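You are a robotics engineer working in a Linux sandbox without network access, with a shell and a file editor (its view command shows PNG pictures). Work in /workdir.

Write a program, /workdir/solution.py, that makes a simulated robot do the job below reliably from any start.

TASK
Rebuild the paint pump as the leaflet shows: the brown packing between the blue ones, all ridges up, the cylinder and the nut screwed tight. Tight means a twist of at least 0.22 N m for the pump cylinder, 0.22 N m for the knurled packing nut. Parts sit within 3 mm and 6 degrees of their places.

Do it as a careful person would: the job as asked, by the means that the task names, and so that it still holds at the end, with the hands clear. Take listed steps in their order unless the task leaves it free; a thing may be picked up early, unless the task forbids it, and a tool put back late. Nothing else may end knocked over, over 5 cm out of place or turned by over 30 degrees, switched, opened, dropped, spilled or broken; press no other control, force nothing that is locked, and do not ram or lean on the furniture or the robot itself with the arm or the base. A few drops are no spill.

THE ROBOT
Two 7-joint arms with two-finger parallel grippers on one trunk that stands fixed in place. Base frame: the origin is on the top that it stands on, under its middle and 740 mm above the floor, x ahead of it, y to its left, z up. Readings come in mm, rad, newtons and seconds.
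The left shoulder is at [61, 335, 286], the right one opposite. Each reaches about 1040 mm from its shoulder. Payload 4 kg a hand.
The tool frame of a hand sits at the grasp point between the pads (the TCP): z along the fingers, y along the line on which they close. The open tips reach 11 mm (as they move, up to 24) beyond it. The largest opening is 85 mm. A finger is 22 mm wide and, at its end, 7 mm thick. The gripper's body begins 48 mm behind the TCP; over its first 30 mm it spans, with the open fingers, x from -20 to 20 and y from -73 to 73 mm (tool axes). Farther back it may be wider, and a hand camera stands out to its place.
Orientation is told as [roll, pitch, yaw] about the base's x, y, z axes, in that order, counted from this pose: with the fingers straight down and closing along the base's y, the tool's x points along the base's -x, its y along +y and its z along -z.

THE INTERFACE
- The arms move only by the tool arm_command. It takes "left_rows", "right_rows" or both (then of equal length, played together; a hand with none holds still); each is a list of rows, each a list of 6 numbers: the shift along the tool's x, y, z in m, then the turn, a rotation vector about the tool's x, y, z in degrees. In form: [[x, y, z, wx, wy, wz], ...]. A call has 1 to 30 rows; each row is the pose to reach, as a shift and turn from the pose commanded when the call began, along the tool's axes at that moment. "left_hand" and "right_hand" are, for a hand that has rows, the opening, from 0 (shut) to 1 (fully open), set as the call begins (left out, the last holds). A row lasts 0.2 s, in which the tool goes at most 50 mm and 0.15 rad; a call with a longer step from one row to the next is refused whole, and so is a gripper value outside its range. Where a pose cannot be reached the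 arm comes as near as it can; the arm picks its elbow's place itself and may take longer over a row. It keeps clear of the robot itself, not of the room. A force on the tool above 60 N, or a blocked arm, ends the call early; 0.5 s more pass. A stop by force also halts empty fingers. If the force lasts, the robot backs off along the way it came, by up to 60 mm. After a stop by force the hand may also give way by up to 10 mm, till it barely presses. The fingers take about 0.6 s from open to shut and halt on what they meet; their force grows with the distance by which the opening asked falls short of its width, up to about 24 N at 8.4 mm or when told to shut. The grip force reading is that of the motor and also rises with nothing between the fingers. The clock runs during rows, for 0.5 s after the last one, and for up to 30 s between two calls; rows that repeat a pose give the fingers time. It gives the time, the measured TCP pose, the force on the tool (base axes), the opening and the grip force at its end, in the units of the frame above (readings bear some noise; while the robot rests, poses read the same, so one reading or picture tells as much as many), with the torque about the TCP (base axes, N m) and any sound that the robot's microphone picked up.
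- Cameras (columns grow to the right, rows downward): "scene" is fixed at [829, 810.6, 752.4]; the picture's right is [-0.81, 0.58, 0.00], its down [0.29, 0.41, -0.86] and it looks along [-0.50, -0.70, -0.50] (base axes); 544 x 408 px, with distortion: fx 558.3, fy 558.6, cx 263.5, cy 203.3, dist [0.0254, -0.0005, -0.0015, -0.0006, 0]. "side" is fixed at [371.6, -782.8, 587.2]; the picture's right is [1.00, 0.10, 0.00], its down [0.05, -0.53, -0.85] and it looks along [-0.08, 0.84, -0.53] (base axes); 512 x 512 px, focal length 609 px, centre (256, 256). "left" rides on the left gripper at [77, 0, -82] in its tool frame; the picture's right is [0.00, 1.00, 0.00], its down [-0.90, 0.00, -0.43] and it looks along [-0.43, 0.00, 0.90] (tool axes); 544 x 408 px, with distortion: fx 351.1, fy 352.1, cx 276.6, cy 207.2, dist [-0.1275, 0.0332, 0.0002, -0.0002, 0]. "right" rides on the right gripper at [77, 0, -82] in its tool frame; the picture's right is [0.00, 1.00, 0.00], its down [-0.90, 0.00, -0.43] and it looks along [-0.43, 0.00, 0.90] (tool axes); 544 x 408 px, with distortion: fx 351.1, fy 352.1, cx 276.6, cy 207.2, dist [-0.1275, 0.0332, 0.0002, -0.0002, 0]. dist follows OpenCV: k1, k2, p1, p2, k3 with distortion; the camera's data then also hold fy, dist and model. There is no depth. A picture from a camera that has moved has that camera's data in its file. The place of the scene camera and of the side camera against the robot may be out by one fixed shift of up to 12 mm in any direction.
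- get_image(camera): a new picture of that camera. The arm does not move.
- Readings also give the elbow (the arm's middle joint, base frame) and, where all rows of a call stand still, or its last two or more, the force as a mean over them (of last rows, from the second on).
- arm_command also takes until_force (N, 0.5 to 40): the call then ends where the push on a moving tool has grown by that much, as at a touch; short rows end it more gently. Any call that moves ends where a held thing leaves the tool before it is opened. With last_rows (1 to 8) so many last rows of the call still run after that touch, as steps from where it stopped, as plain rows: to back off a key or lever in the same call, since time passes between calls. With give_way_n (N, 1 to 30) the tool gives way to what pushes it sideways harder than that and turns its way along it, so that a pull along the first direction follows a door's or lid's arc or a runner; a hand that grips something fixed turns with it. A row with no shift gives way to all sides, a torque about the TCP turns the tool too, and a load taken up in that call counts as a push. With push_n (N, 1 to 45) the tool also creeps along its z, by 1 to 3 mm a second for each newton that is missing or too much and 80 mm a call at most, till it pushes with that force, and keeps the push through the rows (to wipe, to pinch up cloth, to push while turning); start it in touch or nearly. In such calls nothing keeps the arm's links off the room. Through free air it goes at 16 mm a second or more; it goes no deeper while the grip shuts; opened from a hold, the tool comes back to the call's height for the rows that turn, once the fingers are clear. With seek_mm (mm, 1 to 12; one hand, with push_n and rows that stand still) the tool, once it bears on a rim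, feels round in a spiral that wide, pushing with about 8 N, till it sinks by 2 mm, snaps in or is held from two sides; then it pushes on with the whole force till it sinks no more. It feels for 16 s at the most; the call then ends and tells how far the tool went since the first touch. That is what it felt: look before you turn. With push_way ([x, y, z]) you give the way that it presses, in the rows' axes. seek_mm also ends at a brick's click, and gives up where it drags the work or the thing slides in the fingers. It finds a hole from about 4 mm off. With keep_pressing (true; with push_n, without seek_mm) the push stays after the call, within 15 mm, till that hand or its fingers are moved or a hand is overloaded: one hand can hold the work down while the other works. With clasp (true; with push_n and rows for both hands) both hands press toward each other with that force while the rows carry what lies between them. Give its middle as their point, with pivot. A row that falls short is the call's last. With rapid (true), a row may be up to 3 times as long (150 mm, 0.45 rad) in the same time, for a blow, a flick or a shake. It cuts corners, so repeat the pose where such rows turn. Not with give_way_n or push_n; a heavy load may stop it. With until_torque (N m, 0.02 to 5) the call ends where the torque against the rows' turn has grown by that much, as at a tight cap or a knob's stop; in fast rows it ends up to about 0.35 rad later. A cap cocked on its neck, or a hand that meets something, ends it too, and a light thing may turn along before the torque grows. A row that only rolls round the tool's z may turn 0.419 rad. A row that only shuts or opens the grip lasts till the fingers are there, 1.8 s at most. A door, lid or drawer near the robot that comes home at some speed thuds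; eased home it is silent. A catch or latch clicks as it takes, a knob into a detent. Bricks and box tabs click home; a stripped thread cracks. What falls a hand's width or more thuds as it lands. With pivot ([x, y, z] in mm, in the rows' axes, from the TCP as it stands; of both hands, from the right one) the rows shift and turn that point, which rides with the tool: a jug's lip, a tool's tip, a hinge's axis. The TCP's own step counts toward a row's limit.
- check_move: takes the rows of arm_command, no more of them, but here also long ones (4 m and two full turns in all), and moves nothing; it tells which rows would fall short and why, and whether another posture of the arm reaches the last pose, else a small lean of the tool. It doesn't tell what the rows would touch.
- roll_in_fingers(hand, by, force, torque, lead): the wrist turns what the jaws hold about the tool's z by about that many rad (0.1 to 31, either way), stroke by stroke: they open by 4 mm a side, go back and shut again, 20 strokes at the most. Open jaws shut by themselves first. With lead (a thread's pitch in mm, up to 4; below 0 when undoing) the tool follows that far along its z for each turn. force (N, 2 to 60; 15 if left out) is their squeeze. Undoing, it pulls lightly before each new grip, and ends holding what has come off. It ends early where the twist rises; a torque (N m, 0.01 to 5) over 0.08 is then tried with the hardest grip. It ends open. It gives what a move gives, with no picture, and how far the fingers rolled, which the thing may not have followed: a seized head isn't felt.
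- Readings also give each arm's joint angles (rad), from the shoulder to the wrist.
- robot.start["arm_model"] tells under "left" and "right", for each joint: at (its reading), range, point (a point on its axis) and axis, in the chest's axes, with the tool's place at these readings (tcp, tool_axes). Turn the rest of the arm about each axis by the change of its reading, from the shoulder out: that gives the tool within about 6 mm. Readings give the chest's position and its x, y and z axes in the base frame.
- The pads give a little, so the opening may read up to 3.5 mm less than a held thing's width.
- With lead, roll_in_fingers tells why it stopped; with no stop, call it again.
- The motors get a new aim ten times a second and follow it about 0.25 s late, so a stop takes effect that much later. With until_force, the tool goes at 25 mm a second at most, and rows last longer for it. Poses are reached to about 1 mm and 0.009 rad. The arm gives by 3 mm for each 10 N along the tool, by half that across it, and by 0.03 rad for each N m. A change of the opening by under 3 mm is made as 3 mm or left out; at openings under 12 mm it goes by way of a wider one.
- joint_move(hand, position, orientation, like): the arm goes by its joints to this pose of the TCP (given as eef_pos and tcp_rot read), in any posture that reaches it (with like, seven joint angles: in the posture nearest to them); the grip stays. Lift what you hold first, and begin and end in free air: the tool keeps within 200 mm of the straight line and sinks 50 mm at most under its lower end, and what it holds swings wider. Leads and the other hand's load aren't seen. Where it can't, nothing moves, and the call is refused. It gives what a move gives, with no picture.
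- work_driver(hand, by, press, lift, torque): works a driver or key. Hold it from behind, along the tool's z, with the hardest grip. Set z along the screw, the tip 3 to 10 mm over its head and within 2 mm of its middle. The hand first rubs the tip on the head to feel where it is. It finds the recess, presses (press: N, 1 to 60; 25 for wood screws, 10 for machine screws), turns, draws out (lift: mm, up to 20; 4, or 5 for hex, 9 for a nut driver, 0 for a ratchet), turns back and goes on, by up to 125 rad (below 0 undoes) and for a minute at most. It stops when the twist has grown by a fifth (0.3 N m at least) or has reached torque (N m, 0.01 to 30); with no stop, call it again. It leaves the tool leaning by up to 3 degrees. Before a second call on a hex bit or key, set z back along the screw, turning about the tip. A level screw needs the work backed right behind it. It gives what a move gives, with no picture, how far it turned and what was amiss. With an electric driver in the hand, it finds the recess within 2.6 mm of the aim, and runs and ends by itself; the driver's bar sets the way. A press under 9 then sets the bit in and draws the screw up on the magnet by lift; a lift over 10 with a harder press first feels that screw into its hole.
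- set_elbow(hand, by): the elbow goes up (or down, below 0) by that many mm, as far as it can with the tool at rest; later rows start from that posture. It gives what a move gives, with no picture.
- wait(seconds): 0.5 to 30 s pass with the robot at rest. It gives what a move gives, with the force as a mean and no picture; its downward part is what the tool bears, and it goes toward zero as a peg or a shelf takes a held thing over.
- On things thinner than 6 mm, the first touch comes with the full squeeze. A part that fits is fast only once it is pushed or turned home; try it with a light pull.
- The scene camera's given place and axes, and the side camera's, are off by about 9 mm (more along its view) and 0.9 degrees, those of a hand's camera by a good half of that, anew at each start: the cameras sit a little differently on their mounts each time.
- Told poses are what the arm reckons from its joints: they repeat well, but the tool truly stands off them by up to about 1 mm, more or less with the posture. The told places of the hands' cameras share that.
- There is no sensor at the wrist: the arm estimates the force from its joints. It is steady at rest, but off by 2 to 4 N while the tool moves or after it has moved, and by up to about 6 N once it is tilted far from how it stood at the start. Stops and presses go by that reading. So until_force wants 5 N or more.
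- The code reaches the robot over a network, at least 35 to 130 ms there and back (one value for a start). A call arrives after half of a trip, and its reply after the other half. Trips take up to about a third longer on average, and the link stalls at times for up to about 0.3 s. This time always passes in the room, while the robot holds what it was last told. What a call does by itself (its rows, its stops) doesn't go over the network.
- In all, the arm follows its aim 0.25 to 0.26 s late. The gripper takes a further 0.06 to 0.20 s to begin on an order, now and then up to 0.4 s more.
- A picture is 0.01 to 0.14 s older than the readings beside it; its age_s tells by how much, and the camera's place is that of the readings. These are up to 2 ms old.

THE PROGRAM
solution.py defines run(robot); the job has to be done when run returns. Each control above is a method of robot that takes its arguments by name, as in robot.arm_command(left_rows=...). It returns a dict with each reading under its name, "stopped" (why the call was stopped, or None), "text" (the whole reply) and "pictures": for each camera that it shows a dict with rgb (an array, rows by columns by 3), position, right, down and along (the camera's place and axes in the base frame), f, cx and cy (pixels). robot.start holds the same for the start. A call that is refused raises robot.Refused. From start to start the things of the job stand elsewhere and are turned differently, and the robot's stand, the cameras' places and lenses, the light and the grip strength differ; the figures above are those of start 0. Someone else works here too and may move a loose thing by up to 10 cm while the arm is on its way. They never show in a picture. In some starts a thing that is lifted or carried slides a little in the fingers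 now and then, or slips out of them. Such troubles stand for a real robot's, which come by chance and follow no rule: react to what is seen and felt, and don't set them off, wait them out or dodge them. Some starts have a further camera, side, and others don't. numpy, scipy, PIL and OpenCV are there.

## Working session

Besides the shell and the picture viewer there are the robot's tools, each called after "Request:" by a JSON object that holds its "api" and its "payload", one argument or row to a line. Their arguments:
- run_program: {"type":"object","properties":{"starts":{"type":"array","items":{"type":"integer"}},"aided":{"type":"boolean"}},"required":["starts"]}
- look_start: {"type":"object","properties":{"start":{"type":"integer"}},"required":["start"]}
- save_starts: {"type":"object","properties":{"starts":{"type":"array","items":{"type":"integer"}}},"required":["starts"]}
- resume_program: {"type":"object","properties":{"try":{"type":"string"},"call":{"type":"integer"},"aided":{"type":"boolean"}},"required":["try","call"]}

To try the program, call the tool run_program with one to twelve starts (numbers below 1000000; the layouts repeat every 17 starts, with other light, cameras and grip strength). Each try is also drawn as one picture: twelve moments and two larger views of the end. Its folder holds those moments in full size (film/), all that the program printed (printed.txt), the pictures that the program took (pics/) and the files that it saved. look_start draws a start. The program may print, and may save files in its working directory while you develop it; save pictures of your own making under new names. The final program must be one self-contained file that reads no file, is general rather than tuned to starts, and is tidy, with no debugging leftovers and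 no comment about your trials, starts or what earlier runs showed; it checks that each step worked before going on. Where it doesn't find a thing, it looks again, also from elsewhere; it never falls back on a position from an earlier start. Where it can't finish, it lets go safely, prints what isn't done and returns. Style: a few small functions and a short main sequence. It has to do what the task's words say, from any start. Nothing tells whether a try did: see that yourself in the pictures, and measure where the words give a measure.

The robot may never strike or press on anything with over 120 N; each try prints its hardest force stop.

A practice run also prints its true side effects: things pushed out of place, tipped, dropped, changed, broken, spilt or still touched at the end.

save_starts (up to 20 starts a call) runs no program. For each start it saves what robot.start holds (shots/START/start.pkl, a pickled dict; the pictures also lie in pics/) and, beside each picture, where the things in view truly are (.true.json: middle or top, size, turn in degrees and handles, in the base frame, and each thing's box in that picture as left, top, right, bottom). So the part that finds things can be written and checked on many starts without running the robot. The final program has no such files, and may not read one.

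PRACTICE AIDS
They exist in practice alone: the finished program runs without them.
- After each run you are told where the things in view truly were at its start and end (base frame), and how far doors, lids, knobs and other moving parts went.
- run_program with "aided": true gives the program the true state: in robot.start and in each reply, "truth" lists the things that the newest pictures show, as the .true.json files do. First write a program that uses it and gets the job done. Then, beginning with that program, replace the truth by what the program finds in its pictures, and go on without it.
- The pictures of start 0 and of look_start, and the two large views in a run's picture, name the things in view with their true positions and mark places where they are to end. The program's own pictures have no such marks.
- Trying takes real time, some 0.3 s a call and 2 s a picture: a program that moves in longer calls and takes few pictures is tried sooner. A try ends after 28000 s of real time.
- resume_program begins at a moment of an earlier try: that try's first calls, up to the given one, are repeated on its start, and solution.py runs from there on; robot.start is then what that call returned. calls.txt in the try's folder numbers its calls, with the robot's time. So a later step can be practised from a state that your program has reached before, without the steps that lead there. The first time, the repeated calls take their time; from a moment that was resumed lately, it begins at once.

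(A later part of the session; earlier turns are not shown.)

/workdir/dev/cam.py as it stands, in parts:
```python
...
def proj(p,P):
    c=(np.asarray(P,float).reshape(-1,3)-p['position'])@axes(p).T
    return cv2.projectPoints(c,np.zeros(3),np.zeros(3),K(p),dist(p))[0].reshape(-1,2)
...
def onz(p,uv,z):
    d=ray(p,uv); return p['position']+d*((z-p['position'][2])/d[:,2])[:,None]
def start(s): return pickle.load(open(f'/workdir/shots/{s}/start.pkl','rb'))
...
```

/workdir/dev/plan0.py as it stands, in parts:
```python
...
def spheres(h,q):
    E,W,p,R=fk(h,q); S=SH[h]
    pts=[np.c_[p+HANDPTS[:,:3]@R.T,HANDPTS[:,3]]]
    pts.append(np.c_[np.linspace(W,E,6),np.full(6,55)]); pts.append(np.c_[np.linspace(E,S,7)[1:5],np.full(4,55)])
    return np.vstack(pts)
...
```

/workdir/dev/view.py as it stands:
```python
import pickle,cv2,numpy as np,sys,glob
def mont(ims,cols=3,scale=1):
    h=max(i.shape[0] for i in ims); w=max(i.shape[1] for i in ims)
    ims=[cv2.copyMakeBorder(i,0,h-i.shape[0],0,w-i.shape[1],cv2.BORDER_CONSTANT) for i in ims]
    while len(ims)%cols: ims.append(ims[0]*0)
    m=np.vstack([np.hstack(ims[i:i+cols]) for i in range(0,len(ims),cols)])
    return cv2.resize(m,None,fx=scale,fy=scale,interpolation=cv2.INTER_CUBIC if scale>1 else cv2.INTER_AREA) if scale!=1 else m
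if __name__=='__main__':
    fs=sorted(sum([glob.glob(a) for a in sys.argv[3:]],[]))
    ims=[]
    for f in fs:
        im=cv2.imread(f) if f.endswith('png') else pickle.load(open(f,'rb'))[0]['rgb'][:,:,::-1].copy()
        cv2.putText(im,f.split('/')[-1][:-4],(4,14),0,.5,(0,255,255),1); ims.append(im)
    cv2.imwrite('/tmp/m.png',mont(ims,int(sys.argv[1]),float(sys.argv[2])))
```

View /tmp/m.png

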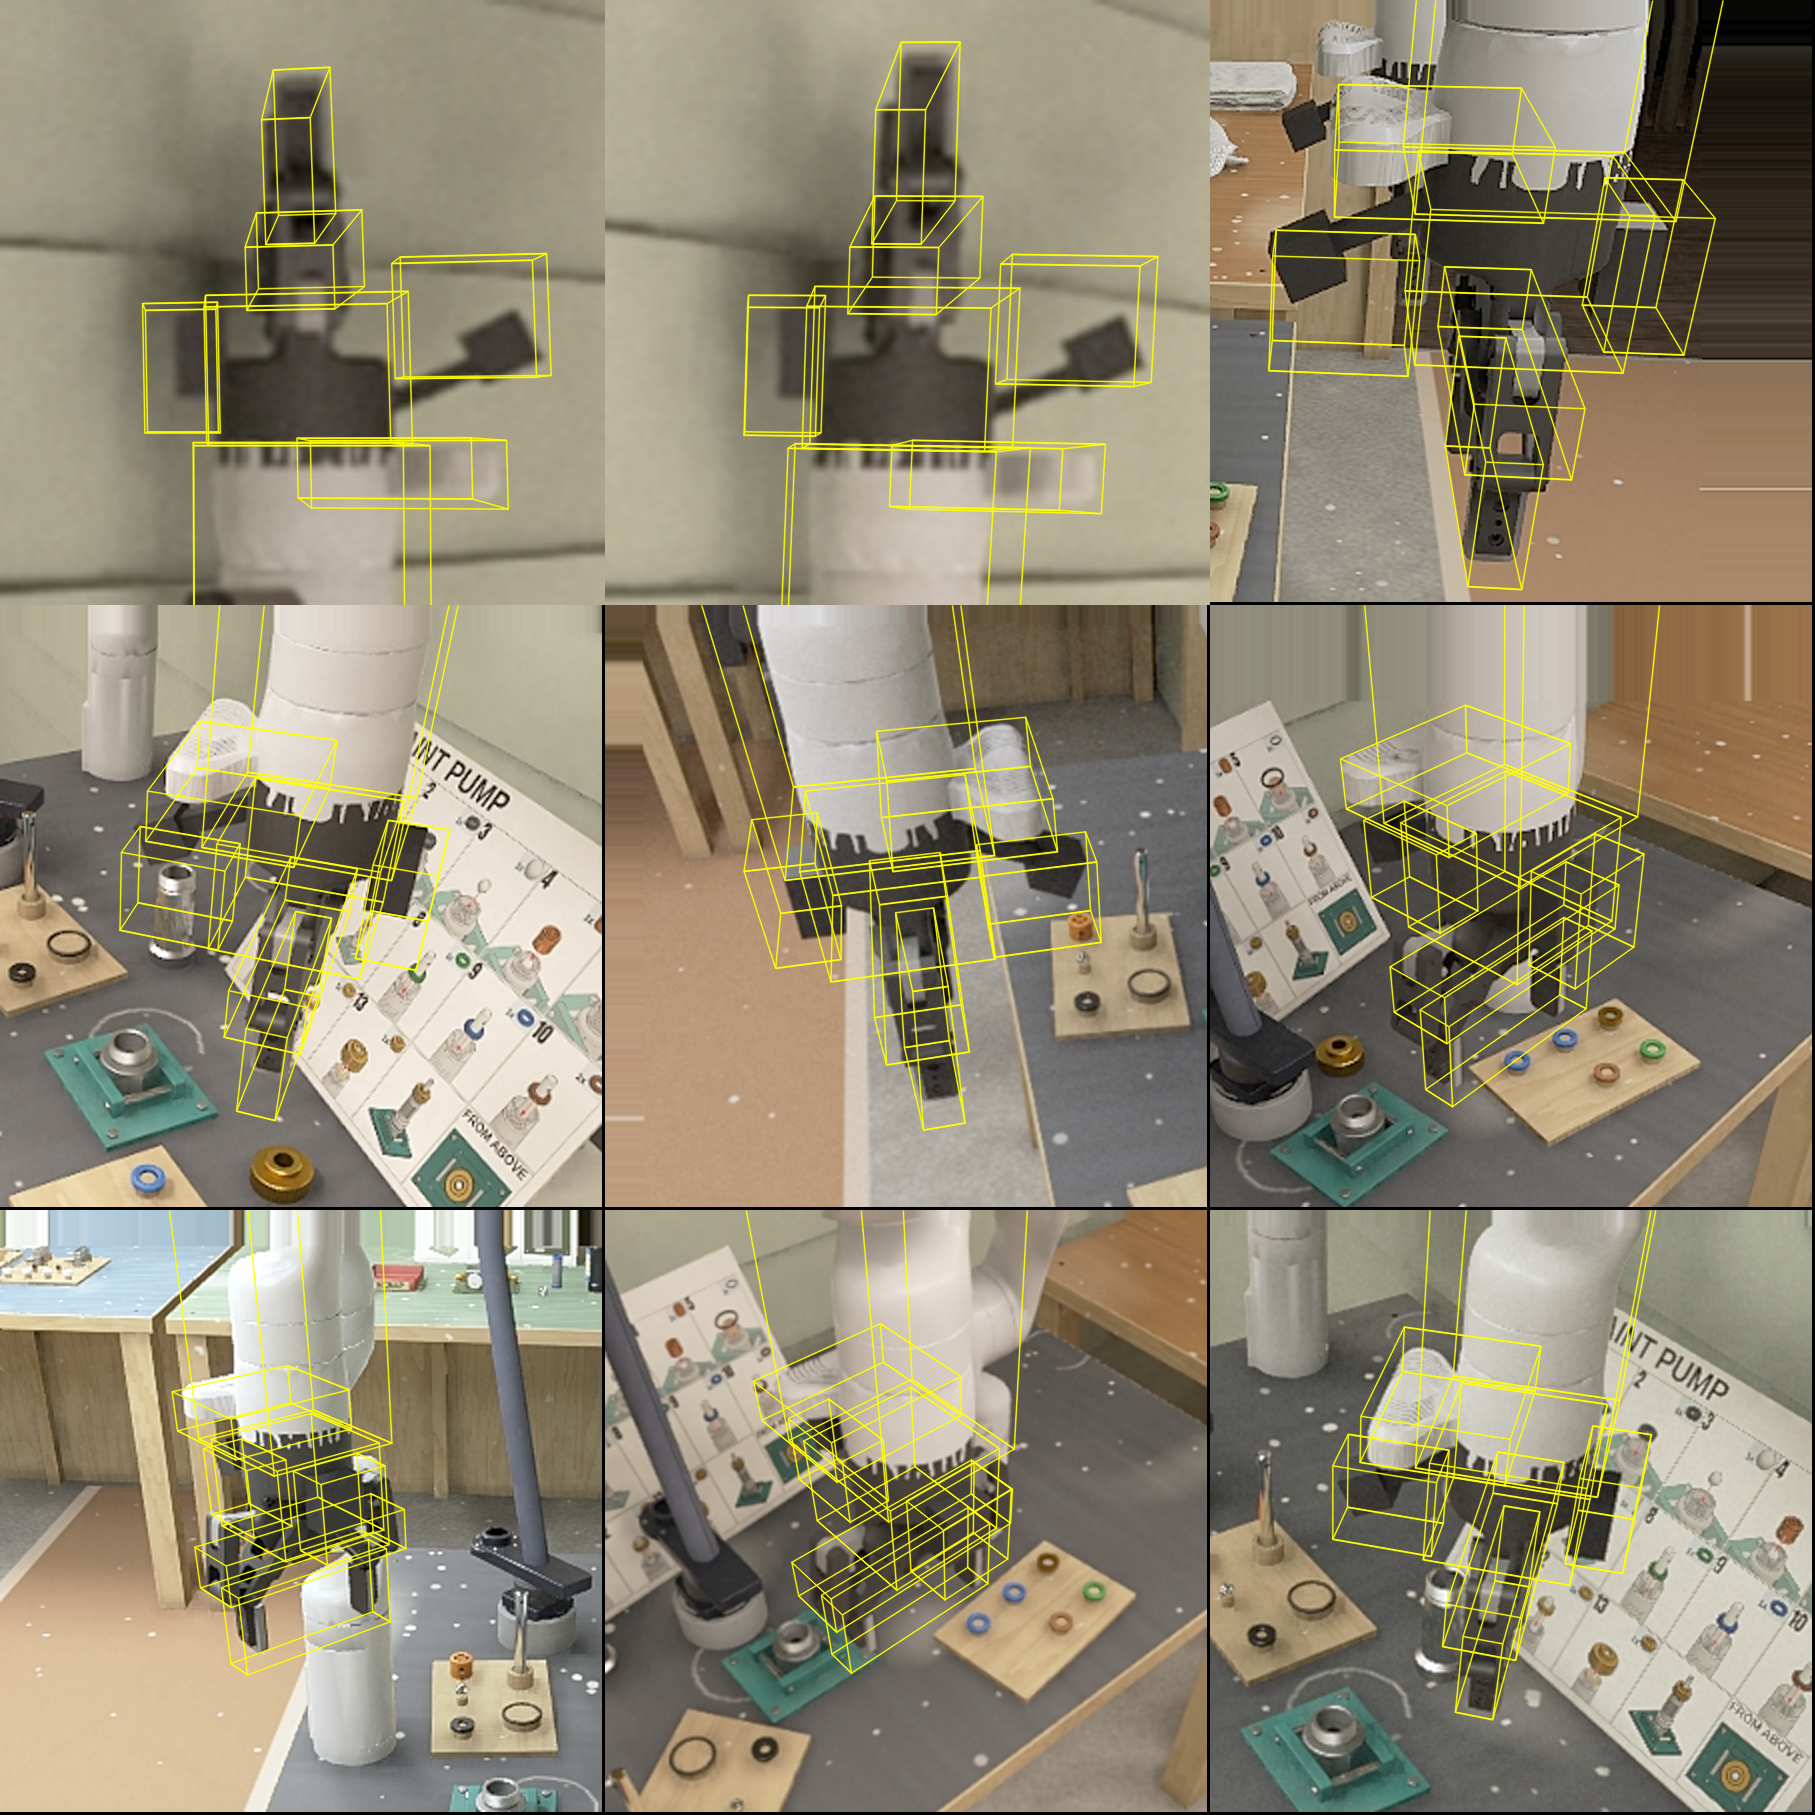

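```bash
mkdir -p /workdir/dev/src; cd /workdir/dev/src; cat > a_head.py <<'E'
"""Rebuild the paint pump in the leaflet's order. Lengths are in mm, angles in rad."""
from collections import namedtuple
from functools import cached_property

import cv2
import numpy as np
from scipy.optimize import least_squares
from scipy.spatial.transform import Rotation

UP = np.array([0.0, 0.0, 1.0])
DOWN = np.diag([-1.0, 1.0, -1.0])  # the tool's axes at roll = pitch = yaw = 0


class Trouble(Exception):
    """A step that could not be done."""


def about_z(a):
    c, s = np.cos(a), np.sin(a)
    return np.array([[c, -s, 0], [s, c, 0], [0, 0, 1.0]])


def about_y(a):
    c, s = np.cos(a), np.sin(a)
    return np.array([[c, 0, s], [0, 1, 0], [-s, 0, c]])


def turned(vector):
    return Rotation.from_rotvec(vector).as_matrix()


def wrap(a):
    return (a + np.pi) % (2 * np.pi) - np.pi


def unit(v):
    return v / np.linalg.norm(v, axis=-1, keepdims=True)


def at(place, z):
    """The point at height z over a place."""
    return np.array([place[0], place[1], z], float)


def apart(a, b):
    """Distance in plan."""
    return float(np.hypot(a[0] - b[0], a[1] - b[1]))


def bearing(a, b):
    return float(np.arctan2(b[1] - a[1], b[0] - a[0]))

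E
cat > b_vision.py <<'E'

# ---------------------------------------------------------------- seeing round things

class Shape:
    """A solid of revolution: its half section as (radius, height) corners, the corners that
    show as edges, and the upright walls whose flanks show."""

    def __init__(self, section, edges, walls=()):
        self.section = np.array(section, float)
        self.edges, self.walls = self.section[list(edges)], walls
        self.radius, self.height = self.section.max(axis=0)
        solid = np.zeros((1500, 300), np.uint8)
        cv2.fillPoly(solid, [np.round((self.section + [0, 10]) * 10).astype(np.int32)], 1)
        self.solid = cv2.erode(solid, np.ones((3, 3), np.uint8))

    def outline(self, eye):
        """Points and tangents of the edges that can be seen from eye, in the shape's frame."""
        points, tangents = [], []
        for r, z in self.edges:
            a = np.linspace(0, 2 * np.pi, int(24 + 2.5 * r), endpoint=False)
            points.append(np.c_[r * np.cos(a), r * np.sin(a), z + 0 * a])
            tangents.append(np.c_[-np.sin(a), np.cos(a), 0 * a])
        for r, low, high in self.walls:
            if np.hypot(*eye[:2]) > 1.5 * r:
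                z = np.arange(low, high, 1.5)
                for a in bearing((0, 0), eye) + np.arccos(r / np.hypot(*eye[:2])) * np.array([-1, 1]):
                    points.append(np.c_[r * np.cos(a) + 0 * z, r * np.sin(a) + 0 * z, z])
                    tangents.append(np.tile(UP, (len(z), 1)))
        points, tangents = np.vstack(points), np.vstack(tangents)
        steps = np.r_[np.arange(0.4, 5, 0.4), np.arange(5, 110, 1.5)]
        ray = points[:, None] + unit(eye - points)[:, None] * steps[:, None]
        row = np.clip(np.round((ray[..., 2] + 10) * 10), 0, 1499).astype(int)
        column = np.clip(np.round(np.hypot(ray[..., 0], ray[..., 1]) * 10), 0, 299).astype(int)
        seen = ~self.solid[row, column].any(axis=1)
        return points[seen], tangents[seen]


class View:
    """A picture and the pose of its camera, corrected by the error of the camera's mount."""

    def __init__(self, picture, mount=np.zeros(6)):
        self.rgb = picture["rgb"]
        self.size = np.array(self.rgb.shape[1::-1])
        self.focal = np.array([picture["f"], picture.get("fy", picture["f"])])
        self.middle = np.array([picture["cx"], picture["cy"]])
        self.dist = np.array(picture.get("dist", np.zeros(5)), float)
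        self.told = (np.array(picture["position"], float),
                     np.array([picture[k] for k in ("right", "down", "along")], float).T)
        self.free = np.ones(self.rgb.shape[:2], np.uint8)
        self.remount(mount)

    def remount(self, mount):
        position, axes = self.told
        self.eye, self.axes = position + axes @ mount[:3], axes @ turned(mount[3:])

    def project(self, points):
        local = (np.asarray(points, float) - self.eye) @ self.axes
        depth = np.maximum(local[..., 2], 1.0)
        x, y = np.clip(local[..., 0] / depth, -2, 2), np.clip(local[..., 1] / depth, -2, 2)
        k1, k2, p1, p2, k3 = self.dist
        r = x * x + y * y
        gain = 1 + r * (k1 + r * (k2 + r * k3))
        bent = np.stack([x * gain + 2 * p1 * x * y + p2 * (r + 2 * x * x),
                         y * gain + p1 * (r + 2 * y * y) + 2 * p2 * x * y], axis=-1)
        return bent * self.focal + self.middle

    def on_level(self, pixel, z):
        """Where the ray through a pixel meets the height z."""
        flat = ((np.asarray(pixel, float) - self.middle) / self.focal).reshape(1, 1, 2)
        ray = self.axes @ np.append(cv2.undistortPoints(flat, np.eye(3), self.dist).ravel(), 1)
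        return self.eye + ray * (z - self.eye[2]) / ray[2]

    def shows(self, pixels):
        inside = ((pixels > 2) & (pixels < self.size - 3)).all(axis=-1)
        u, v = np.moveaxis(np.clip(np.round(pixels), 0, self.size - 1).astype(int), -1, 0)
        return inside & (self.free[v, u] > 0)

    def scale(self, point):
        """Pixels to the millimetre at a point."""
        return self.focal[0] / np.linalg.norm(point - self.eye)

    @cached_property
    def smooth(self):
        image = cv2.GaussianBlur(self.rgb.astype(np.float32), (0, 0), 0.8)
        return np.sqrt(image + 10) * (20 / np.sqrt(np.percentile(image, 70) / 130))

    @cached_property
    def edge_maps(self):
        """For twelve directions, how clearly an edge with that normal runs through each pixel."""
        gx = cv2.Sobel(self.smooth, -1, 1, 0, scale=0.125)
        gy = cv2.Sobel(self.smooth, -1, 0, 1, scale=0.125)
        xx, xy, yy = (gx * gx).sum(2), (gx * gy).sum(2), (gy * gy).sum(2)
        total = xx + yy + 1e-3
        maps = []
        for a in np.arange(12) * np.pi / 12:
            share = (xx * np.cos(a) ** 2 + xy * np.sin(2 * a) + yy * np.sin(a) ** 2) / total
            maps.append((share ** 4 * total / (total + 16) * self.free).astype(np.float32))
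        return maps

    def trace(self, shape, foot, axes=np.eye(3)):
        """A shape's outline as it would show: its points, their pixels and normals there."""
        points, tangents = shape.outline((self.eye - foot) @ axes)
        world = foot + points @ axes.T
        pixels = self.project(world)
        along = unit(self.project(world + 0.1 * tangents @ axes.T) - pixels + 1e-9)
        return points, pixels, np.c_[along[:, 1], -along[:, 0]]

    def match(self, shape, foot, reach, axes=np.eye(3)):
        """Slide a shape's outline over the picture by up to reach; gives the best score and shift."""
        _, pixels, normals = self.trace(shape, foot, axes)
        n = int(np.ceil(reach * self.scale(foot + shape.height * UP)))
        bins = np.round(np.arctan2(normals[:, 1], normals[:, 0]) * 12 / np.pi).astype(int) % 12
        votes, count = np.zeros((2, 2 * n + 1, 2 * n + 1), np.float32)
        for pixel, k in zip(np.round(pixels).astype(int), bins):
            (u0, v0), (u1, v1) = np.clip(pixel - n, 0, self.size), np.clip(pixel + n + 1, 0, self.size)
            window = np.s_[v0 - pixel[1] + n:v1 - pixel[1] + n, u0 - pixel[0] + n:u1 - pixel[0] + n]
            if u1 > u0 and v1 > v0:
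                votes[window] += self.edge_maps[k][v0:v1, u0:u1]
                count[window] += self.free[v0:v1, u0:u1]
        score = votes / np.maximum(count, 0.7 * len(pixels) + 1)
        v, u = np.unravel_index(score.argmax(), score.shape)
        return float(score[v, u]), np.array([u - n, v - n], float)

    def edges_near(self, shape, foot, axes, width):
        """The edges within width pixels of a shape's outline: its points, their pixels and normals."""
        points, pixels, normals = self.trace(shape, foot, axes)
        steps = np.arange(-width - 0.75, width + 0.76, 0.25)
        line = (pixels[:, None] + normals[:, None] * steps[:, None]).astype(np.float32)
        colour = cv2.remap(self.smooth, line[..., 0], line[..., 1], cv2.INTER_CUBIC)
        slope = np.linalg.norm(colour[:, 6:] - colour[:, :-6], axis=2)
        peak = slope.argmax(axis=1)
        good = (peak > 0) & (peak < slope.shape[1] - 1) & (slope.max(axis=1) > 5) & self.shows(pixels)
        found = pixels + normals * steps[peak + 3, None]
        return points[good], found[good], normals[good]

    def misfit(self, edges, foot, axes=np.eye(3)):
        points, pixels, normals = edges
        return ((self.project(foot + points @ axes.T) - pixels) * normals).sum(axis=1)


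Fix = namedtuple("Fix", "foot axes score")


def refine(views, shape, foot, rise=0.0, lean=0.0, axes=np.eye(3)):
    """Fit a shape to the edges round it. rise and lean tell how unsure its height and tilt are."""
    def pose(x):
        return foot + x[:3], turned([x[3], x[4], 0]) @ axes

    def residuals(x):
        return np.concatenate([v.misfit(e, *pose(x)) for v, e in zip(views, edges)] + [x / doubt])

    doubt = np.array([20, 20, rise + 1e-3, lean + 1e-5, lean + 1e-5])
    x = np.zeros(5)
    for width in (2.5, 1.5, 1.5):
        edges = [v.edges_near(shape, *pose(x), width) for v in views]
        x = least_squares(residuals, x, loss="soft_l1", f_scale=0.3, x_scale=doubt, max_nfev=12).x
    return Fix(*pose(x), np.mean([v.match(shape, pose(x)[0], 0, pose(x)[1])[0] for v in views]))


def locate(view, shape, foot, reach, rise=0.0, lean=0.0, axes=np.eye(3)):
    """Find a shape within reach of a guess for its foot."""
    best = None
    for dz in np.linspace(-rise, rise, 2 * int(rise / 4) + 1) if rise >= 4 else [0.0]:
        guess = foot + dz * UP
        for span in (reach, min(reach, 3)):
            score, shift = view.match(shape, guess, span, axes)
            edge = guess + axes[:, 2] * shape.edges[:, 1].mean()
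            guess = guess + view.on_level(view.project(edge) + shift, edge[2]) - edge
        if best is None or score > best[0]:
            best = score, guess
    return refine([view], shape, best[1], rise, lean, axes)


def solve_mount(views, shape, foot, mount):
    """Fit the camera's mount and the place of a fixed shape to several views of it."""
    def residuals(x):
        for view in views:
            view.remount(x[:6])
        misfits = [v.misfit(e, at(x[6:], foot[2])) for v, e in zip(views, edges)]
        return np.concatenate(misfits + [x[:6] / doubt[:6]])

    doubt = np.array([6, 6, 10, 0.01, 0.01, 0.01, 10, 10])
    x = np.r_[mount, foot[:2]]
    for width in (2.5, 1.5):
        edges = [v.edges_near(shape, getattr(v, "seen", at(x[6:], foot[2])), np.eye(3), width) for v in views]
        x = least_squares(residuals, x, loss="soft_l1", f_scale=0.3, x_scale=doubt, max_nfev=20).x
        residuals(x)
        for v in views:
            v.__dict__.pop("seen", None)
    return x[:6], at(x[6:], foot[2]), float(np.median(np.abs(residuals(x))))

E
cat > c_arm.py <<'E'

# ---------------------------------------------------------------- the arms

UPPER_ARM, FOREARM, HAND = 420.8, 314.4, 309.5
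JOINT_LIMITS = np.array([3.054, 2.199, 3.054, 2.53, 3.054, 2.042, 3.054])
SHOULDER = {"left": np.array([60.0, 330, 286]), "right": np.array([60.0, -330, 286])}
SENSE = {"left": np.array([-1.0, 1, 1, 1, 1, 1, 1]), "right": np.array([1.0, 1, -1, 1, -1, 1, -1])}
CAMERA = np.array([77.0, 0, -82])
HAND_BOXES = np.array([  # lowest and highest corner in the tool's frame
    [[-11, -40, -26], [11, 40, 20]], [[-20, -73, -100], [20, 73, -26]], [[-38, -38, -140], [38, 38, -98]],
    [[38, -16, -125], [98, 16, -78]], [[-55, -22, -122], [-35, 22, -80]], [[0, -46, -168], [75, 46, -140]]], float)


def tip_reach(width):
    """How far the fingertips stand beyond the TCP at an opening."""
    return 24.3 - 57.15 + np.sqrt(57.15 ** 2 - (width / 2 - 5.3) ** 2)


def hand_axes(side, lean=0.0):
    """Fingers down, the camera toward the bearing side, the hand's top leaning that way by lean."""
    return about_z(side - np.pi) @ about_y(-lean) @ DOWN


def skeleton(hand, joints):
    """Elbow, wrist, TCP and tool axes of a posture."""
    a = joints * SENSE[hand]
    upper = about_z(a[0]) @ about_y(a[1])
    fore = upper @ about_z(a[2]) @ about_y(a[3])
    axes = fore @ about_z(a[4]) @ about_y(a[5]) @ about_z(a[6] + np.pi)
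    elbow = SHOULDER[hand] + UPPER_ARM * upper[:, 2]
    wrist = elbow + FOREARM * fore[:, 2]
    return elbow, wrist, wrist + HAND * axes[:, 2], axes


def posture(hand, tcp, axes, swivel, flips):
    """Joint angles for a pose, with the elbow swivelled from upright; None if out of reach.
    flips are the signs of the shoulder's and the wrist's bend."""
    def polar(v, sign):
        return np.arctan2(sign * v[1], sign * v[0]), sign * np.arccos(np.clip(unit(v)[2], -1, 1))

    shoulder, wrist = SHOULDER[hand], tcp - HAND * axes[:, 2]
    span, line = np.linalg.norm(wrist - shoulder), unit(wrist - shoulder)
    if not 255 < span < 715:
        return None
    over = unit(UP - line[2] * line)
    along = (UPPER_ARM ** 2 - FOREARM ** 2 + span ** 2) / (2 * span)
    upper = along * line + np.sqrt(UPPER_ARM ** 2 - along ** 2) * (
        np.cos(swivel) * over + np.sin(swivel) * np.cross(line, over))
    a0, a1 = polar(upper, flips[0])
    frame = about_z(a0) @ about_y(a1)
    a2, a3 = polar((wrist - shoulder - upper) @ frame, 1)
    frame = frame @ about_z(a2) @ about_y(a3)
    a4, a5 = polar(axes[:, 2] @ frame, flips[1])
    a6 = wrap(polar(axes[:, 0] @ frame @ about_z(a4) @ about_y(a5), 1)[0] - np.pi)
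    joints = np.array([a0, a1, a2, a3, a4, a5, a6]) * SENSE[hand]
    return joints if (np.abs(joints) < JOINT_LIMITS - [0.1, 0.1, 0.1, 0, 0.1, 0.1, 0.2]).all() else None


def beads(a, b, radius):
    """Spheres (x, y, z, radius) that fill a rod from a to b."""
    n = int(np.linalg.norm(np.subtract(b, a)) / (0.8 * radius)) + 2
    return np.c_[np.linspace(a, b, n), np.full(n, radius)]


def arm_beads(hand, joints):
    elbow, wrist, tcp, axes = skeleton(hand, joints)
    return np.vstack([beads(SHOULDER[hand] + 0.25 * (elbow - SHOULDER[hand]), elbow, 62),
                      beads(elbow, wrist, 58), beads(wrist, tcp - 170 * axes[:, 2], 48)])


TRUNK = np.vstack([beads([-5, 0, 90], [-110, 0, 1000], 20), beads([35, 0, 80], [-90, 0, 80], 32),
                   beads([0, 0, 0], [0, 0, 20], 52)])


def hand_gap(tcp, axes, spheres):
    """The least distance from the hand to a set of spheres."""
    local = ((spheres[:, :3] - tcp) @ axes)[:, None]
    outside = np.maximum(np.maximum(HAND_BOXES[:, 0] - local, local - HAND_BOXES[:, 1]), 0)
    return (np.linalg.norm(outside, axis=2) - spheres[:, 3:]).min()


class Arm:
    def __init__(self, cell, hand):
        self.cell, self.hand, self.mount = cell, hand, np.zeros(6)

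    def reading(self, name):
        return np.array(self.cell.state[f"{self.hand}_{name}"], float)

    tcp = property(lambda self: self.reading("eef_pos"))
    joints = property(lambda self: self.reading("joint angles"))
    width = property(lambda self: float(self.reading("gripper_width")))
    axes = property(lambda self: Rotation.from_euler("xyz", self.reading("tcp_rot")).as_matrix() @ DOWN)

    def rows(self, rows, opening=None, **options):
        options[f"{self.hand}_rows"] = np.asarray(rows, float).tolist()
        if opening is not None:
            options[f"{self.hand}_hand"] = float(np.clip(opening / 85, 0, 1))
        return self.cell.call("arm_command", **options)

    def move(self, tcp, axes=None, step=30.0, hold=1, **options):
        """Go in a straight line, step mm a row, and rest for hold rows."""
        shift = (tcp - self.tcp) @ self.axes
        turn = np.zeros(3) if axes is None else Rotation.from_matrix(self.axes.T @ axes).as_rotvec()
        n = min(int(max(np.linalg.norm(shift) / step, np.linalg.norm(turn) / 0.13)) + 1, 30 - hold)
        share = np.minimum(np.arange(1, n + hold + 1) / n, 1)
        return self.rows(np.outer(share, np.r_[shift / 1000, np.degrees(turn)]), **options)

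    def settle(self, tcp, axes, within=0.25, **options):
        """Move, and correct what is left."""
        self.move(tcp, axes, **options)
        for _ in range(4):
            if np.linalg.norm(self.tcp - tcp) < within:
                break
            self.move(tcp, axes)

    def grip(self, opening, rows=4):
        return self.rows(np.zeros((rows, 6)), opening)

    def look(self):
        view = View(self.cell.picture(self.hand), self.mount)
        half, tip = self.width / 2, tip_reach(self.width)
        for side in (-1, 1):
            for x, inner, outer, low, high in ((12, half, half + 12, -20, tip + 1), (20, half + 3, 75, -60, tip - 38)):
                corners = np.array([[a, side * b, c] for a in (-x, x) for b in (inner, outer) for c in (low, high)])
                pixels = view.project(self.tcp + corners @ self.axes.T)
                cv2.fillConvexPoly(view.free, cv2.convexHull(np.round(pixels).astype(np.int32)), 0)
        view.free = cv2.erode(view.free, np.ones((5, 5), np.uint8))
        return view

E
cat > x_exp.py <<'E'

import pickle, time
class Cell:
    def __init__(self, robot):
        self.robot, self.state, self.n, self.t0 = robot, robot.start, 0, time.time()
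        self.arms = {h: Arm(self, h) for h in SHOULDER}
    def call(self, name, **k):
        self.state = r = getattr(self.robot, name)(**k)
        h = k.get('hand') or ('left' if 'left_rows' in k else 'right')
        extra = [l for l in r['text'].split('\n') if l.strip() and not l.startswith(('left_', 'right_', 'chest', 'clock', 'left joints allow', 'right joints allow'))]
        print(f"{time.time()-self.t0:5.0f} {r['clock']:6.1f} {name[:5]} {h[0]}", r[h+'_eef_pos'], r[h+'_tcp_rot'], 'w', r[h+'_gripper_width'], r[h+'_finger_force'], 'F', r[h+'_force'], 'T', r[h+'_ft_torque'], *extra)
        return r
    def picture(self, cam):
        r = self.robot.get_image(camera=cam); self.n += 1; self.truth = r.get('truth')
        pickle.dump((r['pictures'][cam], {k: v for k, v in r.items() if k != 'pictures'}, {k: v for k, v in self.state.items() if k != 'pictures'}, {h: a.mount for h, a in self.arms.items()}), open(f'p{self.n:03d}_{cam}_.pkl', 'wb'))
        print('      picture', self.n, cam)
        return r['pictures'][cam]
def jm(arm, tcp, axes, sw=0.):
    q0 = arm.joints
    qs = [q for s in sw + np.array([0, .2, -.2, .4, -.4]) for f in ((1, 1), (-1, 1), (1, -1), (-1, -1)) if (q := posture(arm.hand, tcp, axes, s, f)) is not None]
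    q = min(qs[:4], key=lambda q: np.abs(q - q0).sum())
    print('like', q.round(2))
    arm.cell.call('joint_move', hand=arm.hand, position=tcp.tolist(), orientation=Rotation.from_matrix(axes @ DOWN).as_euler('xyz').tolist(), like=q.tolist())
def aim(point, dist, axes, off=(0, 0)):
    along = unit(np.array([-.43 - .9 * off[1], off[0], .9 - .43 * off[1]]))
    return point - axes @ (along * dist + CAMERA)
def ring(r_in, r_out, h): return Shape([(r_in, 0), (r_out, 0), (r_out, h), (r_in, h)], [1, 2, 3])
HOUSING = Shape([(6.25, 10), (25.7, 10), (25.7, 37.3), (18, 38), (17.9, 54.2), (14.7, 53.3), (14.6, 38.5), (6.25, 38.5)], [2, 4, 5, 7])
def calibrate(arm, foot, side):
    views = []
    for dist, ds, off in ((300, 0, (0, 0)), (160, 0, (0, 0)), (170, .9, (.35, -.1)), (260, .9, (-.4, -.3)), (250, -.9, (.4, -.3)), (160, -.9, (-.3, -.1))):
        axes = hand_axes(side + ds)
        arm.move(aim(at(foot, 45), dist, axes, off), axes, step=45, hold=2)
        v = arm.look()
        fx = locate(v, HOUSING, foot, 35 if not views else 15, rise=16 if len(views) < 2 else 4)
        v.seen = fx.foot; views.append(v)
        arm.mount, foot, res = solve_mount(views, HOUSING, foot if len(views) > 1 else at(fx.foot, 0), arm.mount)
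        print('cal', fx.foot.round(2), round(fx.score, 2), arm.mount[:3].round(2), np.degrees(arm.mount[3:]).round(2), foot.round(2), round(res, 3))
    return foot
E
cd /workdir; python3 - <<'E'
import sys; sys.path.insert(0,'dev')
from cam import *
for s in range(17):
  out=[]
  for c in ('scene','side'):
    p=start(s)['pictures'][c]; im=cv2.GaussianBlur(p['rgb'],(0,0),1).astype(float)+5
    m=((im[...,1]>1.3*im[...,0])&(im[...,2]>1.1*im[...,0])&(im[...,1]>im[...,2])).astype(np.uint8)
    n,l,st,ce=cv2.connectedComponentsWithStats(cv2.morphologyEx(m,cv2.MORPH_CLOSE,np.ones((5,5))))
    if n>1:
        k=1+st[1:,4].argmax(); out.append((onz(p,ce[k],12)[0].round().tolist(),int(st[k,4])))
  print(s,out)
E
```

```text
0 [([123.0, -91.0, 12.0], 1158), ([113.0, -93.0, 12.0], 3455)]
1 [([140.0, -43.0, 12.0], 2569), ([115.0, -29.0, 12.0], 4502)]
2 [([119.0, -60.0, 12.0], 2042), ([114.0, -58.0, 12.0], 1180)]
3 [([290.0, -300.0, 12.0], 1563), ([298.0, -324.0, 12.0], 1804)]
4 [([292.0, -314.0, 12.0], 2410), ([257.0, -277.0, 12.0], 683)]
5 [([321.0, -316.0, 12.0], 1445), ([282.0, -247.0, 12.0], 477)]
6 [([121.0, 9.0, 12.0], 2306), ([161.0, 21.0, 12.0], 1343)]
7 [([295.0, -331.0, 12.0], 1214), ([280.0, -279.0, 12.0], 703)]
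8 [([125.0, -58.0, 12.0], 1301), ([91.0, -60.0, 12.0], 2316)]
9 [([277.0, -274.0, 12.0], 1536), ([302.0, -344.0, 12.0], 3233)]
10 [([122.0, -56.0, 12.0], 1789), ([114.0, -76.0, 12.0], 3752)]
11 [([297.0, -325.0, 12.0], 2288), ([284.0, -345.0, 12.0], 1238)]
12 [([115.0, 11.0, 12.0], 2627), ([121.0, -7.0, 12.0], 1306)]
13 [([124.0, 25.0, 12.0], 1762), ([110.0, 36.0, 12.0], 1532)]
14 [([125.0, 12.0, 12.0], 2061), ([80.0, -2.0, 12.0], 676)]
15 [([116.0, -58.0, 12.0], 941), ([119.0, -69.0, 12.0], 2000)]
16 [([121.0, -53.0, 12.0], 2628), ([114.0, -63.0, 12.0], 3159)]
```

```bash
cd /workdir; cat > mk.sh <<'E'
#!/bin/bash
cd /workdir; cat dev/src/a_head.py dev/src/b_vision.py dev/src/c_arm.py dev/src/x_exp.py - > solution.py; python3 -c "import ast;ast.parse(open('solution.py').read())"
E
chmod +x mk.sh; ./mk.sh <<'E'
def run(robot):
    c=Cell(robot); L,R=c.arms['left'],c.arms['right']
    jm(R,np.array([330,-620,330.]),hand_axes(0.5))
    jm(L,np.array([200,-80,260.]),hand_axes(-.4))
    foot=calibrate(L,np.array([120,-91,0.]),-.4)
    L.move(np.array([230,-150,200.]),hand_axes(-.4),step=45)
    for P,d,s,lean in (([270,-180,20],280,-.4,0),([306,-144,22],150,-.4,0),([306,-144,22],170,0,.6),([294,-213,26],150,0,0),([294,-213,26],160,0,.5),([282,-282,25],170,0,0),([260,-200,20],230,0.5,0),([235,-157,21],160,0.8,0),([235,-157,21],190,0.8,.5),([240,-200,100],200,0,0),([217,-245,131],150,0,0),([217,-245,131],150,0,.5),([217,-245,131],150,1,-.2)):
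        ax=hand_axes(s,lean); L.move(aim(np.array(P,float),d,ax),ax,step=45,hold=2); L.look()
    ax=hand_axes(-.4)
    L.move(np.array([300,-100,200.]),ax,step=45)
    L.move(np.array([306,-144,80.]),ax,step=45)
    for w in (85,60,40,28,16,0,45):
        L.grip(w,6); L.look()
    for d in ([.3,0,0],[.3,0,0],[-.5,0,0],[0,.3,0],[0,.3,0],[0,-.5,0],[0,0,.3],[0,0,-.5],[1,0,0],[0,1,0]):
        p=L.tcp; L.move(p+d); print(d,(L.tcp-p).round(1))
    L.settle(np.array([300,-140,70.]),ax)
    c.call('wait',seconds=1); print(L.tcp)
E
```

```text
(no output)
```

Request:
{"api": "run_program", "payload": {
  "starts": [0]
}}

```text
start 0: the program ran to its end; ended at 93 s after 73 calls; force stops 0; side effects: none; picture: runs/007_start0/film.png
truly, at the start (base frame, mm): valve seat middle [306.0, -144.0, 22.0], turned 80.0 degrees; valve ball middle [294.0, -213.0, 26.0], turned 80.0 degrees; ball guide middle [282.0, -282.0, 21.0], turned 80.0 degrees; black seal middle [235.0, -157.0, 21.0], turned 80.0 degrees; piston rod middle [217.0, -245.0, 70.0], turned 80.0 degrees; green gland middle [302.0, 171.0, 22.0], turned 87.0 degrees; blue packing middle [224.0, 45.0, 21.0], turned 87.0 degrees; brown packing middle [298.0, 106.0, 21.0], turned 87.0 degrees; blue packing middle [228.0, 110.0, 21.0], turned 87.0 degrees; brass gland middle [232.0, 174.0, 23.0], turned 87.0 degrees; pump cylinder middle [-21.0, -145.0, 52.0], turned 69.0 degrees; knurled packing nut middle [48.0, 109.0, 13.0], turned 65.0 degrees; packing board middle [263.0, 108.0, 11.0], turned 87.0 degrees; valve parts board middle [260.0, -207.0, 15.0], turned 80.0 degrees
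truly, at the end (base frame, mm): valve seat middle [306.0, -144.0, 22.0], turned 80.0 degrees; valve ball middle [294.0, -213.0, 26.0], turned 80.0 degrees; ball guide middle [282.0, -282.0, 21.0], turned 80.0 degrees; black seal middle [235.0, -157.0, 21.0], turned 80.0 degrees; piston rod middle [217.0, -245.0, 70.0], turned 80.0 degrees; green gland middle [302.0, 171.0, 22.0], turned 87.0 degrees; blue packing middle [224.0, 45.0, 21.0], turned 87.0 degrees; brown packing middle [298.0, 106.0, 21.0], turned 87.0 degrees; blue packing middle [228.0, 110.0, 21.0], turned 87.0 degrees; brass gland middle [232.0, 174.0, 23.0], turned 87.0 degrees; pump cylinder middle [-21.0, -145.0, 52.0], turned 69.0 degrees; knurled packing nut middle [48.0, 109.0, 13.0], turned 65.0 degrees; valve parts board middle [260.0, -207.0, 15.0], turned 80.0 degrees; packing board middle [263.0, 108.0, 11.0], turned 87.0 degrees
5, 79.4] [0.0, -0.002, 2.742] w 16.3 0.0 F [-1.6, 0.3, 0.7] T [0.01, -0.05, 0.21]
      picture 24 left
  129   74.5 arm_c l [305.8, -144.5, 79.4] [0.0, -0.002, 2.742] w 0.0 18.2 F [-1.9, 0.5, 0.7] T [-0.03, -0.09, 0.21]
      picture 25 left
  133   76.8 arm_c l [305.8, -144.5, 79.4] [0.0, -0.002, 2.742] w 44.9 0.0 F [-1.6, 0.5, 0.7] T [-0.03, -0.05, 0.2]
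      picture 26 left
  136   77.9 arm_c l [305.8, -144.5, 79.4] [0.0, -0.002, 2.742] w 44.9 0.1 F [-1.9, 0.3, 0.3] T [-0.01, -0.09, 0.21]
[0.3, 0, 0] [0. 0. 0.]
  137   78.8 arm_c l [305.8, -144.5, 79.4] [0.0, -0.002, 2.742] w 44.9 0.1 F [-1.6, 0.5, 0.7] T [-0.04, -0.08, 0.19]
[0.3, 0, 0] [0. 0. 0.]
  139   79.8 arm_c l [305.8, -144.5, 79.4] [0.0, -0.002, 2.742] w 44.9 0.0 F [-1.6, 0.4, 0.8] T [-0.02, -0.06, 0.2]
[-0.5, 0, 0] [0. 0. 0.]
  140   80.8 arm_c l [305.8, -144.5, 79.4] [0.0, -0.002, 2.742] w 44.9 0.1 F [-1.7, 0.5, 0.7] T [-0.04, -0.07, 0.2]
[0, 0.3, 0] [0. 0. 0.]
  142   81.8 arm_c l [306.5, -143.6, 79.4] [0.0, -0.002, 2.742] w 44.9 0.0 F [-0.1, 1.2, 0.7] T [-0.1, 0.3, 0.29]
[0, 0.3, 0] [0.7 0.9 0. ]
  144   82.8 arm_c l [305.8, -144.5, 79.5] [0.0, -0.002, 2.742] w 44.9 0.1 F [0.2, 2.0, -0.4] T [-0.14, 0.29, 0.2]
[0, -0.5, 0] [-0.7 -0.9  0.1]
  145   83.8 arm_c l [305.8, -144.5, 79.5] [0.0, -0.002, 2.742] w 44.9 0.0 F [0.1, 2.2, -0.1] T [-0.16, 0.29, 0.19]
[0, 0, 0.3] [0. 0. 0.]
  147   84.8 arm_c l [305.8, -144.5, 79.5] [0.0, -0.002, 2.742] w 44.9 0.1 F [0.3, 2.0, -0.4] T [-0.13, 0.32, 0.19]
[0, 0, -0.5] [0. 0. 0.]
  148   85.8 arm_c l [306.7, -143.8, 79.4] [0.0, -0.002, 2.742] w 44.9 0.1 F [-0.2, 1.5, 0.1] T [-0.19, 0.23, 0.1]
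[1, 0, 0] [ 0.9  0.7 -0.1]
  149   86.8 arm_c l [307.1, -142.9, 79.4] [0.0, -0.002, 2.742] w 44.9 0.0 F [-0.1, 1.6, 0.0] T [-0.29, 0.19, 0.14]
[0, 1, 0] [0.4 0.9 0. ]
  150   87.8 arm_c l [299.7, -139.5, 70.1] [0.0, -0.002, 2.742] w 44.9 0.1 F [-0.5, 0.1, -0.2] T [0.14, -0.1, 0.19]
  151   88.8 arm_c l [300.1, -141.2, 70.0] [0.0, -0.002, 2.742] w 44.9 0.0 F [1.0, 0.6, 0.3] T [0.08, 0.22, 0.3]
  152   89.8 arm_c l [299.9, -139.6, 70.1] [0.0, -0.002, 2.742] w 44.9 0.0 F [0.5, 1.2, 0.4] T [-0.14, 0.16, 0.15]
  153   90.8 arm_c l [299.9, -139.7, 70.0] [0.0, -0.002, 2.742] w 44.9 0.0 F [0.7, 1.0, 0.1] T [-0.12, 0.19, 0.16]
  155   91.8 arm_c l [300.4, -140.0, 69.6] [0.002, 0.003, 2.737] w 44.9 0.1 F [-0.6, 1.1, -0.6] T [-0.16, 0.19, 0.14]
  156   93.4 wait r [330.3, -620.2, 329.6] [0.0, 0.006, -2.637] w 85.2 0.1 F [0.6, 0.4, 0.3] T [0.12, 0.41, 0.03]
[ 300.1 -139.9   69.5]
```

```bash
cd /workdir; cat runs/007_start0/printed.txt | grep -v picture | cut -c1-200; python3 dev/view.py 5 .72 'runs/007_start0/p0*.pkl'
```

```text
like [-1.32  0.25 -0.65  1.55  0.15  1.4   1.16]
    6    4.3 joint r [330.0, -620.4, 329.7] [0.0, 0.006, -2.639] w 85.2 0.0 F [0.6, 0.6, 0.1] T [0.14, 0.38, 0.02]
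like [ 0.9   0.37 -0.48  1.6   0.18  1.22 -1.01]
   20   14.9 joint l [199.9, -80.0, 259.8] [0.002, 0.0, 2.74] w 85.2 0.0 F [-0.9, 0.9, 0.2] T [-0.03, -0.12, 0.23]
   22   16.3 arm_c l [168.4, -111.6, 233.3] [0.002, 0.0, 2.74] w 85.2 0.0 F [0.9, -0.1, 1.5] T [0.09, 0.26, 0.09]
cal [119.38 -69.07   4.77] 0.83 [-0.   -0.52 12.71] [-2.27  0.02  0.01] [105.62 -63.51   0.  ] 0.355
   26   18.3 arm_c l [98.4, -59.8, 107.8] [-0.002, -0.003, 2.747] w 85.2 0.2 F [0.6, -0.1, -0.5] T [0.0, 0.22, 0.21]
cal [109.42 -64.31  -3.84] 0.84 [ 0.14 -0.37  6.33] [-0.33 -0.19  0.19] [116.25 -66.82   0.  ] 0.408
   31   21.0 arm_c l [69.4, -28.6, 114.1] [0.0, 0.003, -2.646] w 85.2 0.0 F [0.1, 1.7, 0.1] T [-0.28, 0.09, 0.21]
cal [113.56 -68.     0.74] 0.81 [ 3.33 -1.17  6.08] [-0.26 -0.3  -0.42] [116.16 -69.81   0.  ] 0.391
   35   22.9 arm_c l [126.5, -170.2, 202.9] [0.002, 0.003, -2.637] w 85.2 0.1 F [0.9, 1.6, 0.6] T [-0.13, 0.33, 0.01]
cal [115.77 -70.51   0.73] 0.8 [ 3.48 -1.45  5.5 ] [-0.24 -0.31 -0.17] [116.51 -70.07   0.  ] 0.35
   41   26.9 arm_c l [192.5, -6.8, 193.9] [-0.002, 0.0, 1.84] w 85.2 0.0 F [0.5, 1.4, -0.5] T [-0.15, 0.31, 0.27]
cal [116.55 -70.05   0.99] 0.83 [ 3.53 -1.16  5.7 ] [-0.17 -0.33 -0.23] [116.39 -70.03   0.  ] 0.344
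   46   28.9 arm_c l [64.7, -58.1, 106.7] [0.005, 0.0, 1.841] w 85.2 0.2 F [-0.5, 1.7, -0.2] T [-0.19, 0.14, 0.16]
cal [115.83 -70.38   0.61] 0.85 [ 3.31 -1.01  5.59] [-0.15 -0.3  -0.21] [116.31 -69.95   0.  ] 0.387
   50   31.3 arm_c l [230.4, -149.6, 200.3] [0.0, -0.001, 2.747] w 85.2 0.0 F [0.3, -0.1, -0.7] T [0.14, 0.34, 0.09]
   52   32.9 arm_c l [309.7, -197.5, 190.8] [0.0, 0.0, 2.737] w 85.2 0.1 F [-1.4, 1.9, 0.2] T [-0.28, -0.11, 0.22]
   56   34.6 arm_c l [294.5, -139.3, 75.5] [0.0, 0.002, 2.737] w 85.2 0.0 F [-0.9, 1.4, 0.3] T [-0.13, 0.1, 0.2]
   60   36.9 arm_c l [343.5, -143.4, 83.5] [0.0, -0.602, -3.138] w 85.2 0.1 F [-0.3, 3.2, -1.2] T [-0.19, 0.28, 0.4]
   65   39.0 arm_c l [281.6, -214.1, 78.5] [-0.002, 0.002, 3.14] w 85.2 0.0 F [-0.2, 1.9, -0.4] T [-0.28, 0.17, 0.14]
   69   40.9 arm_c l [316.9, -212.6, 84.7] [0.0, -0.503, -3.138] w 85.2 0.0 F [-1.8, 2.7, -0.1] T [-0.2, -0.15, 0.32]
   73   42.8 arm_c l [278.2, -281.8, 96.0] [0.002, 0.001, 3.141] w 85.2 0.1 F [0.1, 0.3, -0.1] T [0.0, 0.22, 0.21]
   76   44.7 arm_c l [279.5, -189.2, 145.9] [0.0, 0.005, -2.642] w 85.2 0.1 F [-0.2, 0.5, 0.9] T [-0.07, 0.19, 0.01]
   80   46.4 arm_c l [228.8, -163.1, 83.5] [-0.002, -0.004, -2.342] w 85.2 0.1 F [-0.8, 0.8, 0.4] T [-0.02, -0.04, 0.22]
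   83   48.3 arm_c l [268.4, -122.9, 97.5] [0.004, -0.501, -2.346] w 85.2 0.0 F [0.5, 0.4, -0.9] T [0.06, 0.03, 0.22]
   88   51.0 arm_c l [249.4, -200.6, 197.9] [-0.006, 0.0, -3.136] w 85.2 0.0 F [-0.8, 1.4, 0.4] T [-0.19, 0.15, 0.09]
   92   52.5 arm_c l [204.5, -245.2, 184.4] [0.005, 0.002, 3.138] w 85.2 0.0 F [-0.1, 1.7, -1.9] T [-0.43, 0.2, 0.25]
   96   54.4 arm_c l [231.5, -244.4, 183.7] [-0.005, -0.501, -3.138] w 85.2 0.1 F [-0.4, 1.8, -1.2] T [-0.32, 0.17, 0.26]
  101   57.5 arm_c l [203.7, -264.1, 181.6] [-0.002, 0.199, -2.141] w 85.2 0.0 F [1.7, 0.4, 1.0] T [0.02, 0.41, 0.34]
  107   60.6 arm_c l [301.0, -99.8, 199.3] [0.004, 0.007, 2.742] w 85.2 0.0 F [0.3, 1.0, 0.7] T [0.06, 0.08, 0.23]
  109   62.0 arm_c l [305.6, -144.9, 79.3] [0.0, -0.002, 2.742] w 85.2 0.1 F [-1.6, 0.8, 0.4] T [-0.07, -0.08, 0.2]
  111   63.8 arm_c l [305.8, -144.5, 79.5] [0.0, -0.002, 2.742] w 85.2 0.0 F [-1.3, 0.3, 0.6] T [-0.01, -0.01, 0.22]
  115   65.9 arm_c l [305.8, -144.5, 79.5] [0.0, -0.002, 2.742] w 60.4 0.0 F [-1.9, 0.3, 0.6] T [-0.01, -0.1, 0.22]
  119   68.2 arm_c l [305.8, -144.5, 79.4] [0.0, -0.002, 2.742] w 40.5 0.0 F [-1.8, 0.4, 0.6] T [-0.03, -0.07, 0.22]
  122   70.3 arm_c l [305.8, -144.5, 79.4] [0.0, -0.002, 2.742] w 28.4 0.2 F [-1.5, 0.2, 0.5] T [0.01, -0.05, 0.21]
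  126   72.4 arm_c l [305.8, -144.5, 79.4] [0.0, -0.002, 2.742] w 16.3 0.0 F [-1.6, 0.3, 0.7] T [0.01, -0.05, 0.21]
  129   74.5 arm_c l [305.8, -144.5, 79.4] [0.0, -0.002, 2.742] w 0.0 18.2 F [-1.9, 0.5, 0.7] T [-0.03, -0.09, 0.21]
  133   76.8 arm_c l [305.8, -144.5, 79.4] [0.0, -0.002, 2.742] w 44.9 0.0 F [-1.6, 0.5, 0.7] T [-0.03, -0.05, 0.2]
  136   77.9 arm_c l [305.8, -144.5, 79.4] [0.0, -0.002, 2.742] w 44.9 0.1 F [-1.9, 0.3, 0.3] T [-0.01, -0.09, 0.21]
[0.3, 0, 0] [0. 0. 0.]
  137   78.8 arm_c l [305.8, -144.5, 79.4] [0.0, -0.002, 2.742] w 44.9 0.1 F [-1.6, 0.5, 0.7] T [-0.04, -0.08, 0.19]
[0.3, 0, 0] [0. 0. 0.]
  139   79.8 arm_c l [305.8, -144.5, 79.4] [0.0, -0.002, 2.742] w 44.9 0.0 F [-1.6, 0.4, 0.8] T [-0.02, -0.06, 0.2]
[-0.5, 0, 0] [0. 0. 0.]
  140   80.8 arm_c l [305.8, -144.5, 79.4] [0.0, -0.002, 2.742] w 44.9 0.1 F [-1.7, 0.5, 0.7] T [-0.04, -0.07, 0.2]
[0, 0.3, 0] [0. 0. 0.]
  142   81.8 arm_c l [306.5, -143.6, 79.4] [0.0, -0.002, 2.742] w 44.9 0.0 F [-0.1, 1.2, 0.7] T [-0.1, 0.3, 0.29]
[0, 0.3, 0] [0.7 0.9 0. ]
  144   82.8 arm_c l [305.8, -144.5, 79.5] [0.0, -0.002, 2.742] w 44.9 0.1 F [0.2, 2.0, -0.4] T [-0.14, 0.29, 0.2]
[0, -0.5, 0] [-0.7 -0.9  0.1]
  145   83.8 arm_c l [305.8, -144.5, 79.5] [0.0, -0.002, 2.742] w 44.9 0.0 F [0.1, 2.2, -0.1] T [-0.16, 0.29, 0.19]
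[0, 0, 0.3] [0. 0. 0.]
  147   84.8 arm_c l [305.8, -144.5, 79.5] [0.0, -0.002, 2.742] w 44.9 0.1 F [0.3, 2.0, -0.4] T [-0.13, 0.32, 0.19]
[0, 0, -0.5] [0. 0. 0.]
  148   85.8 arm_c l [306.7, -143.8, 79.4] [0.0, -0.002, 2.742] w 44.9 0.1 F [-0.2, 1.5, 0.1] T [-0.19, 0.23, 0.1]
[1, 0, 0] [ 0.9  0.7 -0.1]
  149   86.8 arm_c l [307.1, -142.9, 79.4] [0.0, -0.002, 2.742] w 44.9 0.0 F [-0.1, 1.6, 0.0] T [-0.29, 0.19, 0.14]
[0, 1, 0] [0.4 0.9 0. ]
  150   87.8 arm_c l [299.7, -139.5, 70.1] [0.0, -0.002, 2.742] w 44.9 0.1 F [-0.5, 0.1, -0.2] T [0.14, -0.1, 0.19]
  151   88.8 arm_c l [300.1, -141.2, 70.0] [0.0, -0.002, 2.742] w 44.9 0.0 F [1.0, 0.6, 0.3] T [0.08, 0.22, 0.3]
  152   89.8 arm_c l [299.9, -139.6, 70.1] [0.0, -0.002, 2.742] w 44.9 0.0 F [0.5, 1.2, 0.4] T [-0.14, 0.16, 0.15]
  153   90.8 arm_c l [299.9, -139.7, 70.0] [0.0, -0.002, 2.742] w 44.9 0.0 F [0.7, 1.0, 0.1] T [-0.12, 0.19, 0.16]
  155   91.8 arm_c l [300.4, -140.0, 69.6] [0.002, 0.003, 2.737] w 44.9 0.1 F [-0.6, 1.1, -0.6] T [-0.16, 0.19, 0.14]
  156   93.4 wait r [330.3, -620.2, 329.6] [0.0, 0.006, -2.637] w 85.2 0.1 F [0.6, 0.4, 0.3] T [0.12, 0.41, 0.03]
[ 300.1 -139.9   69.5]
```

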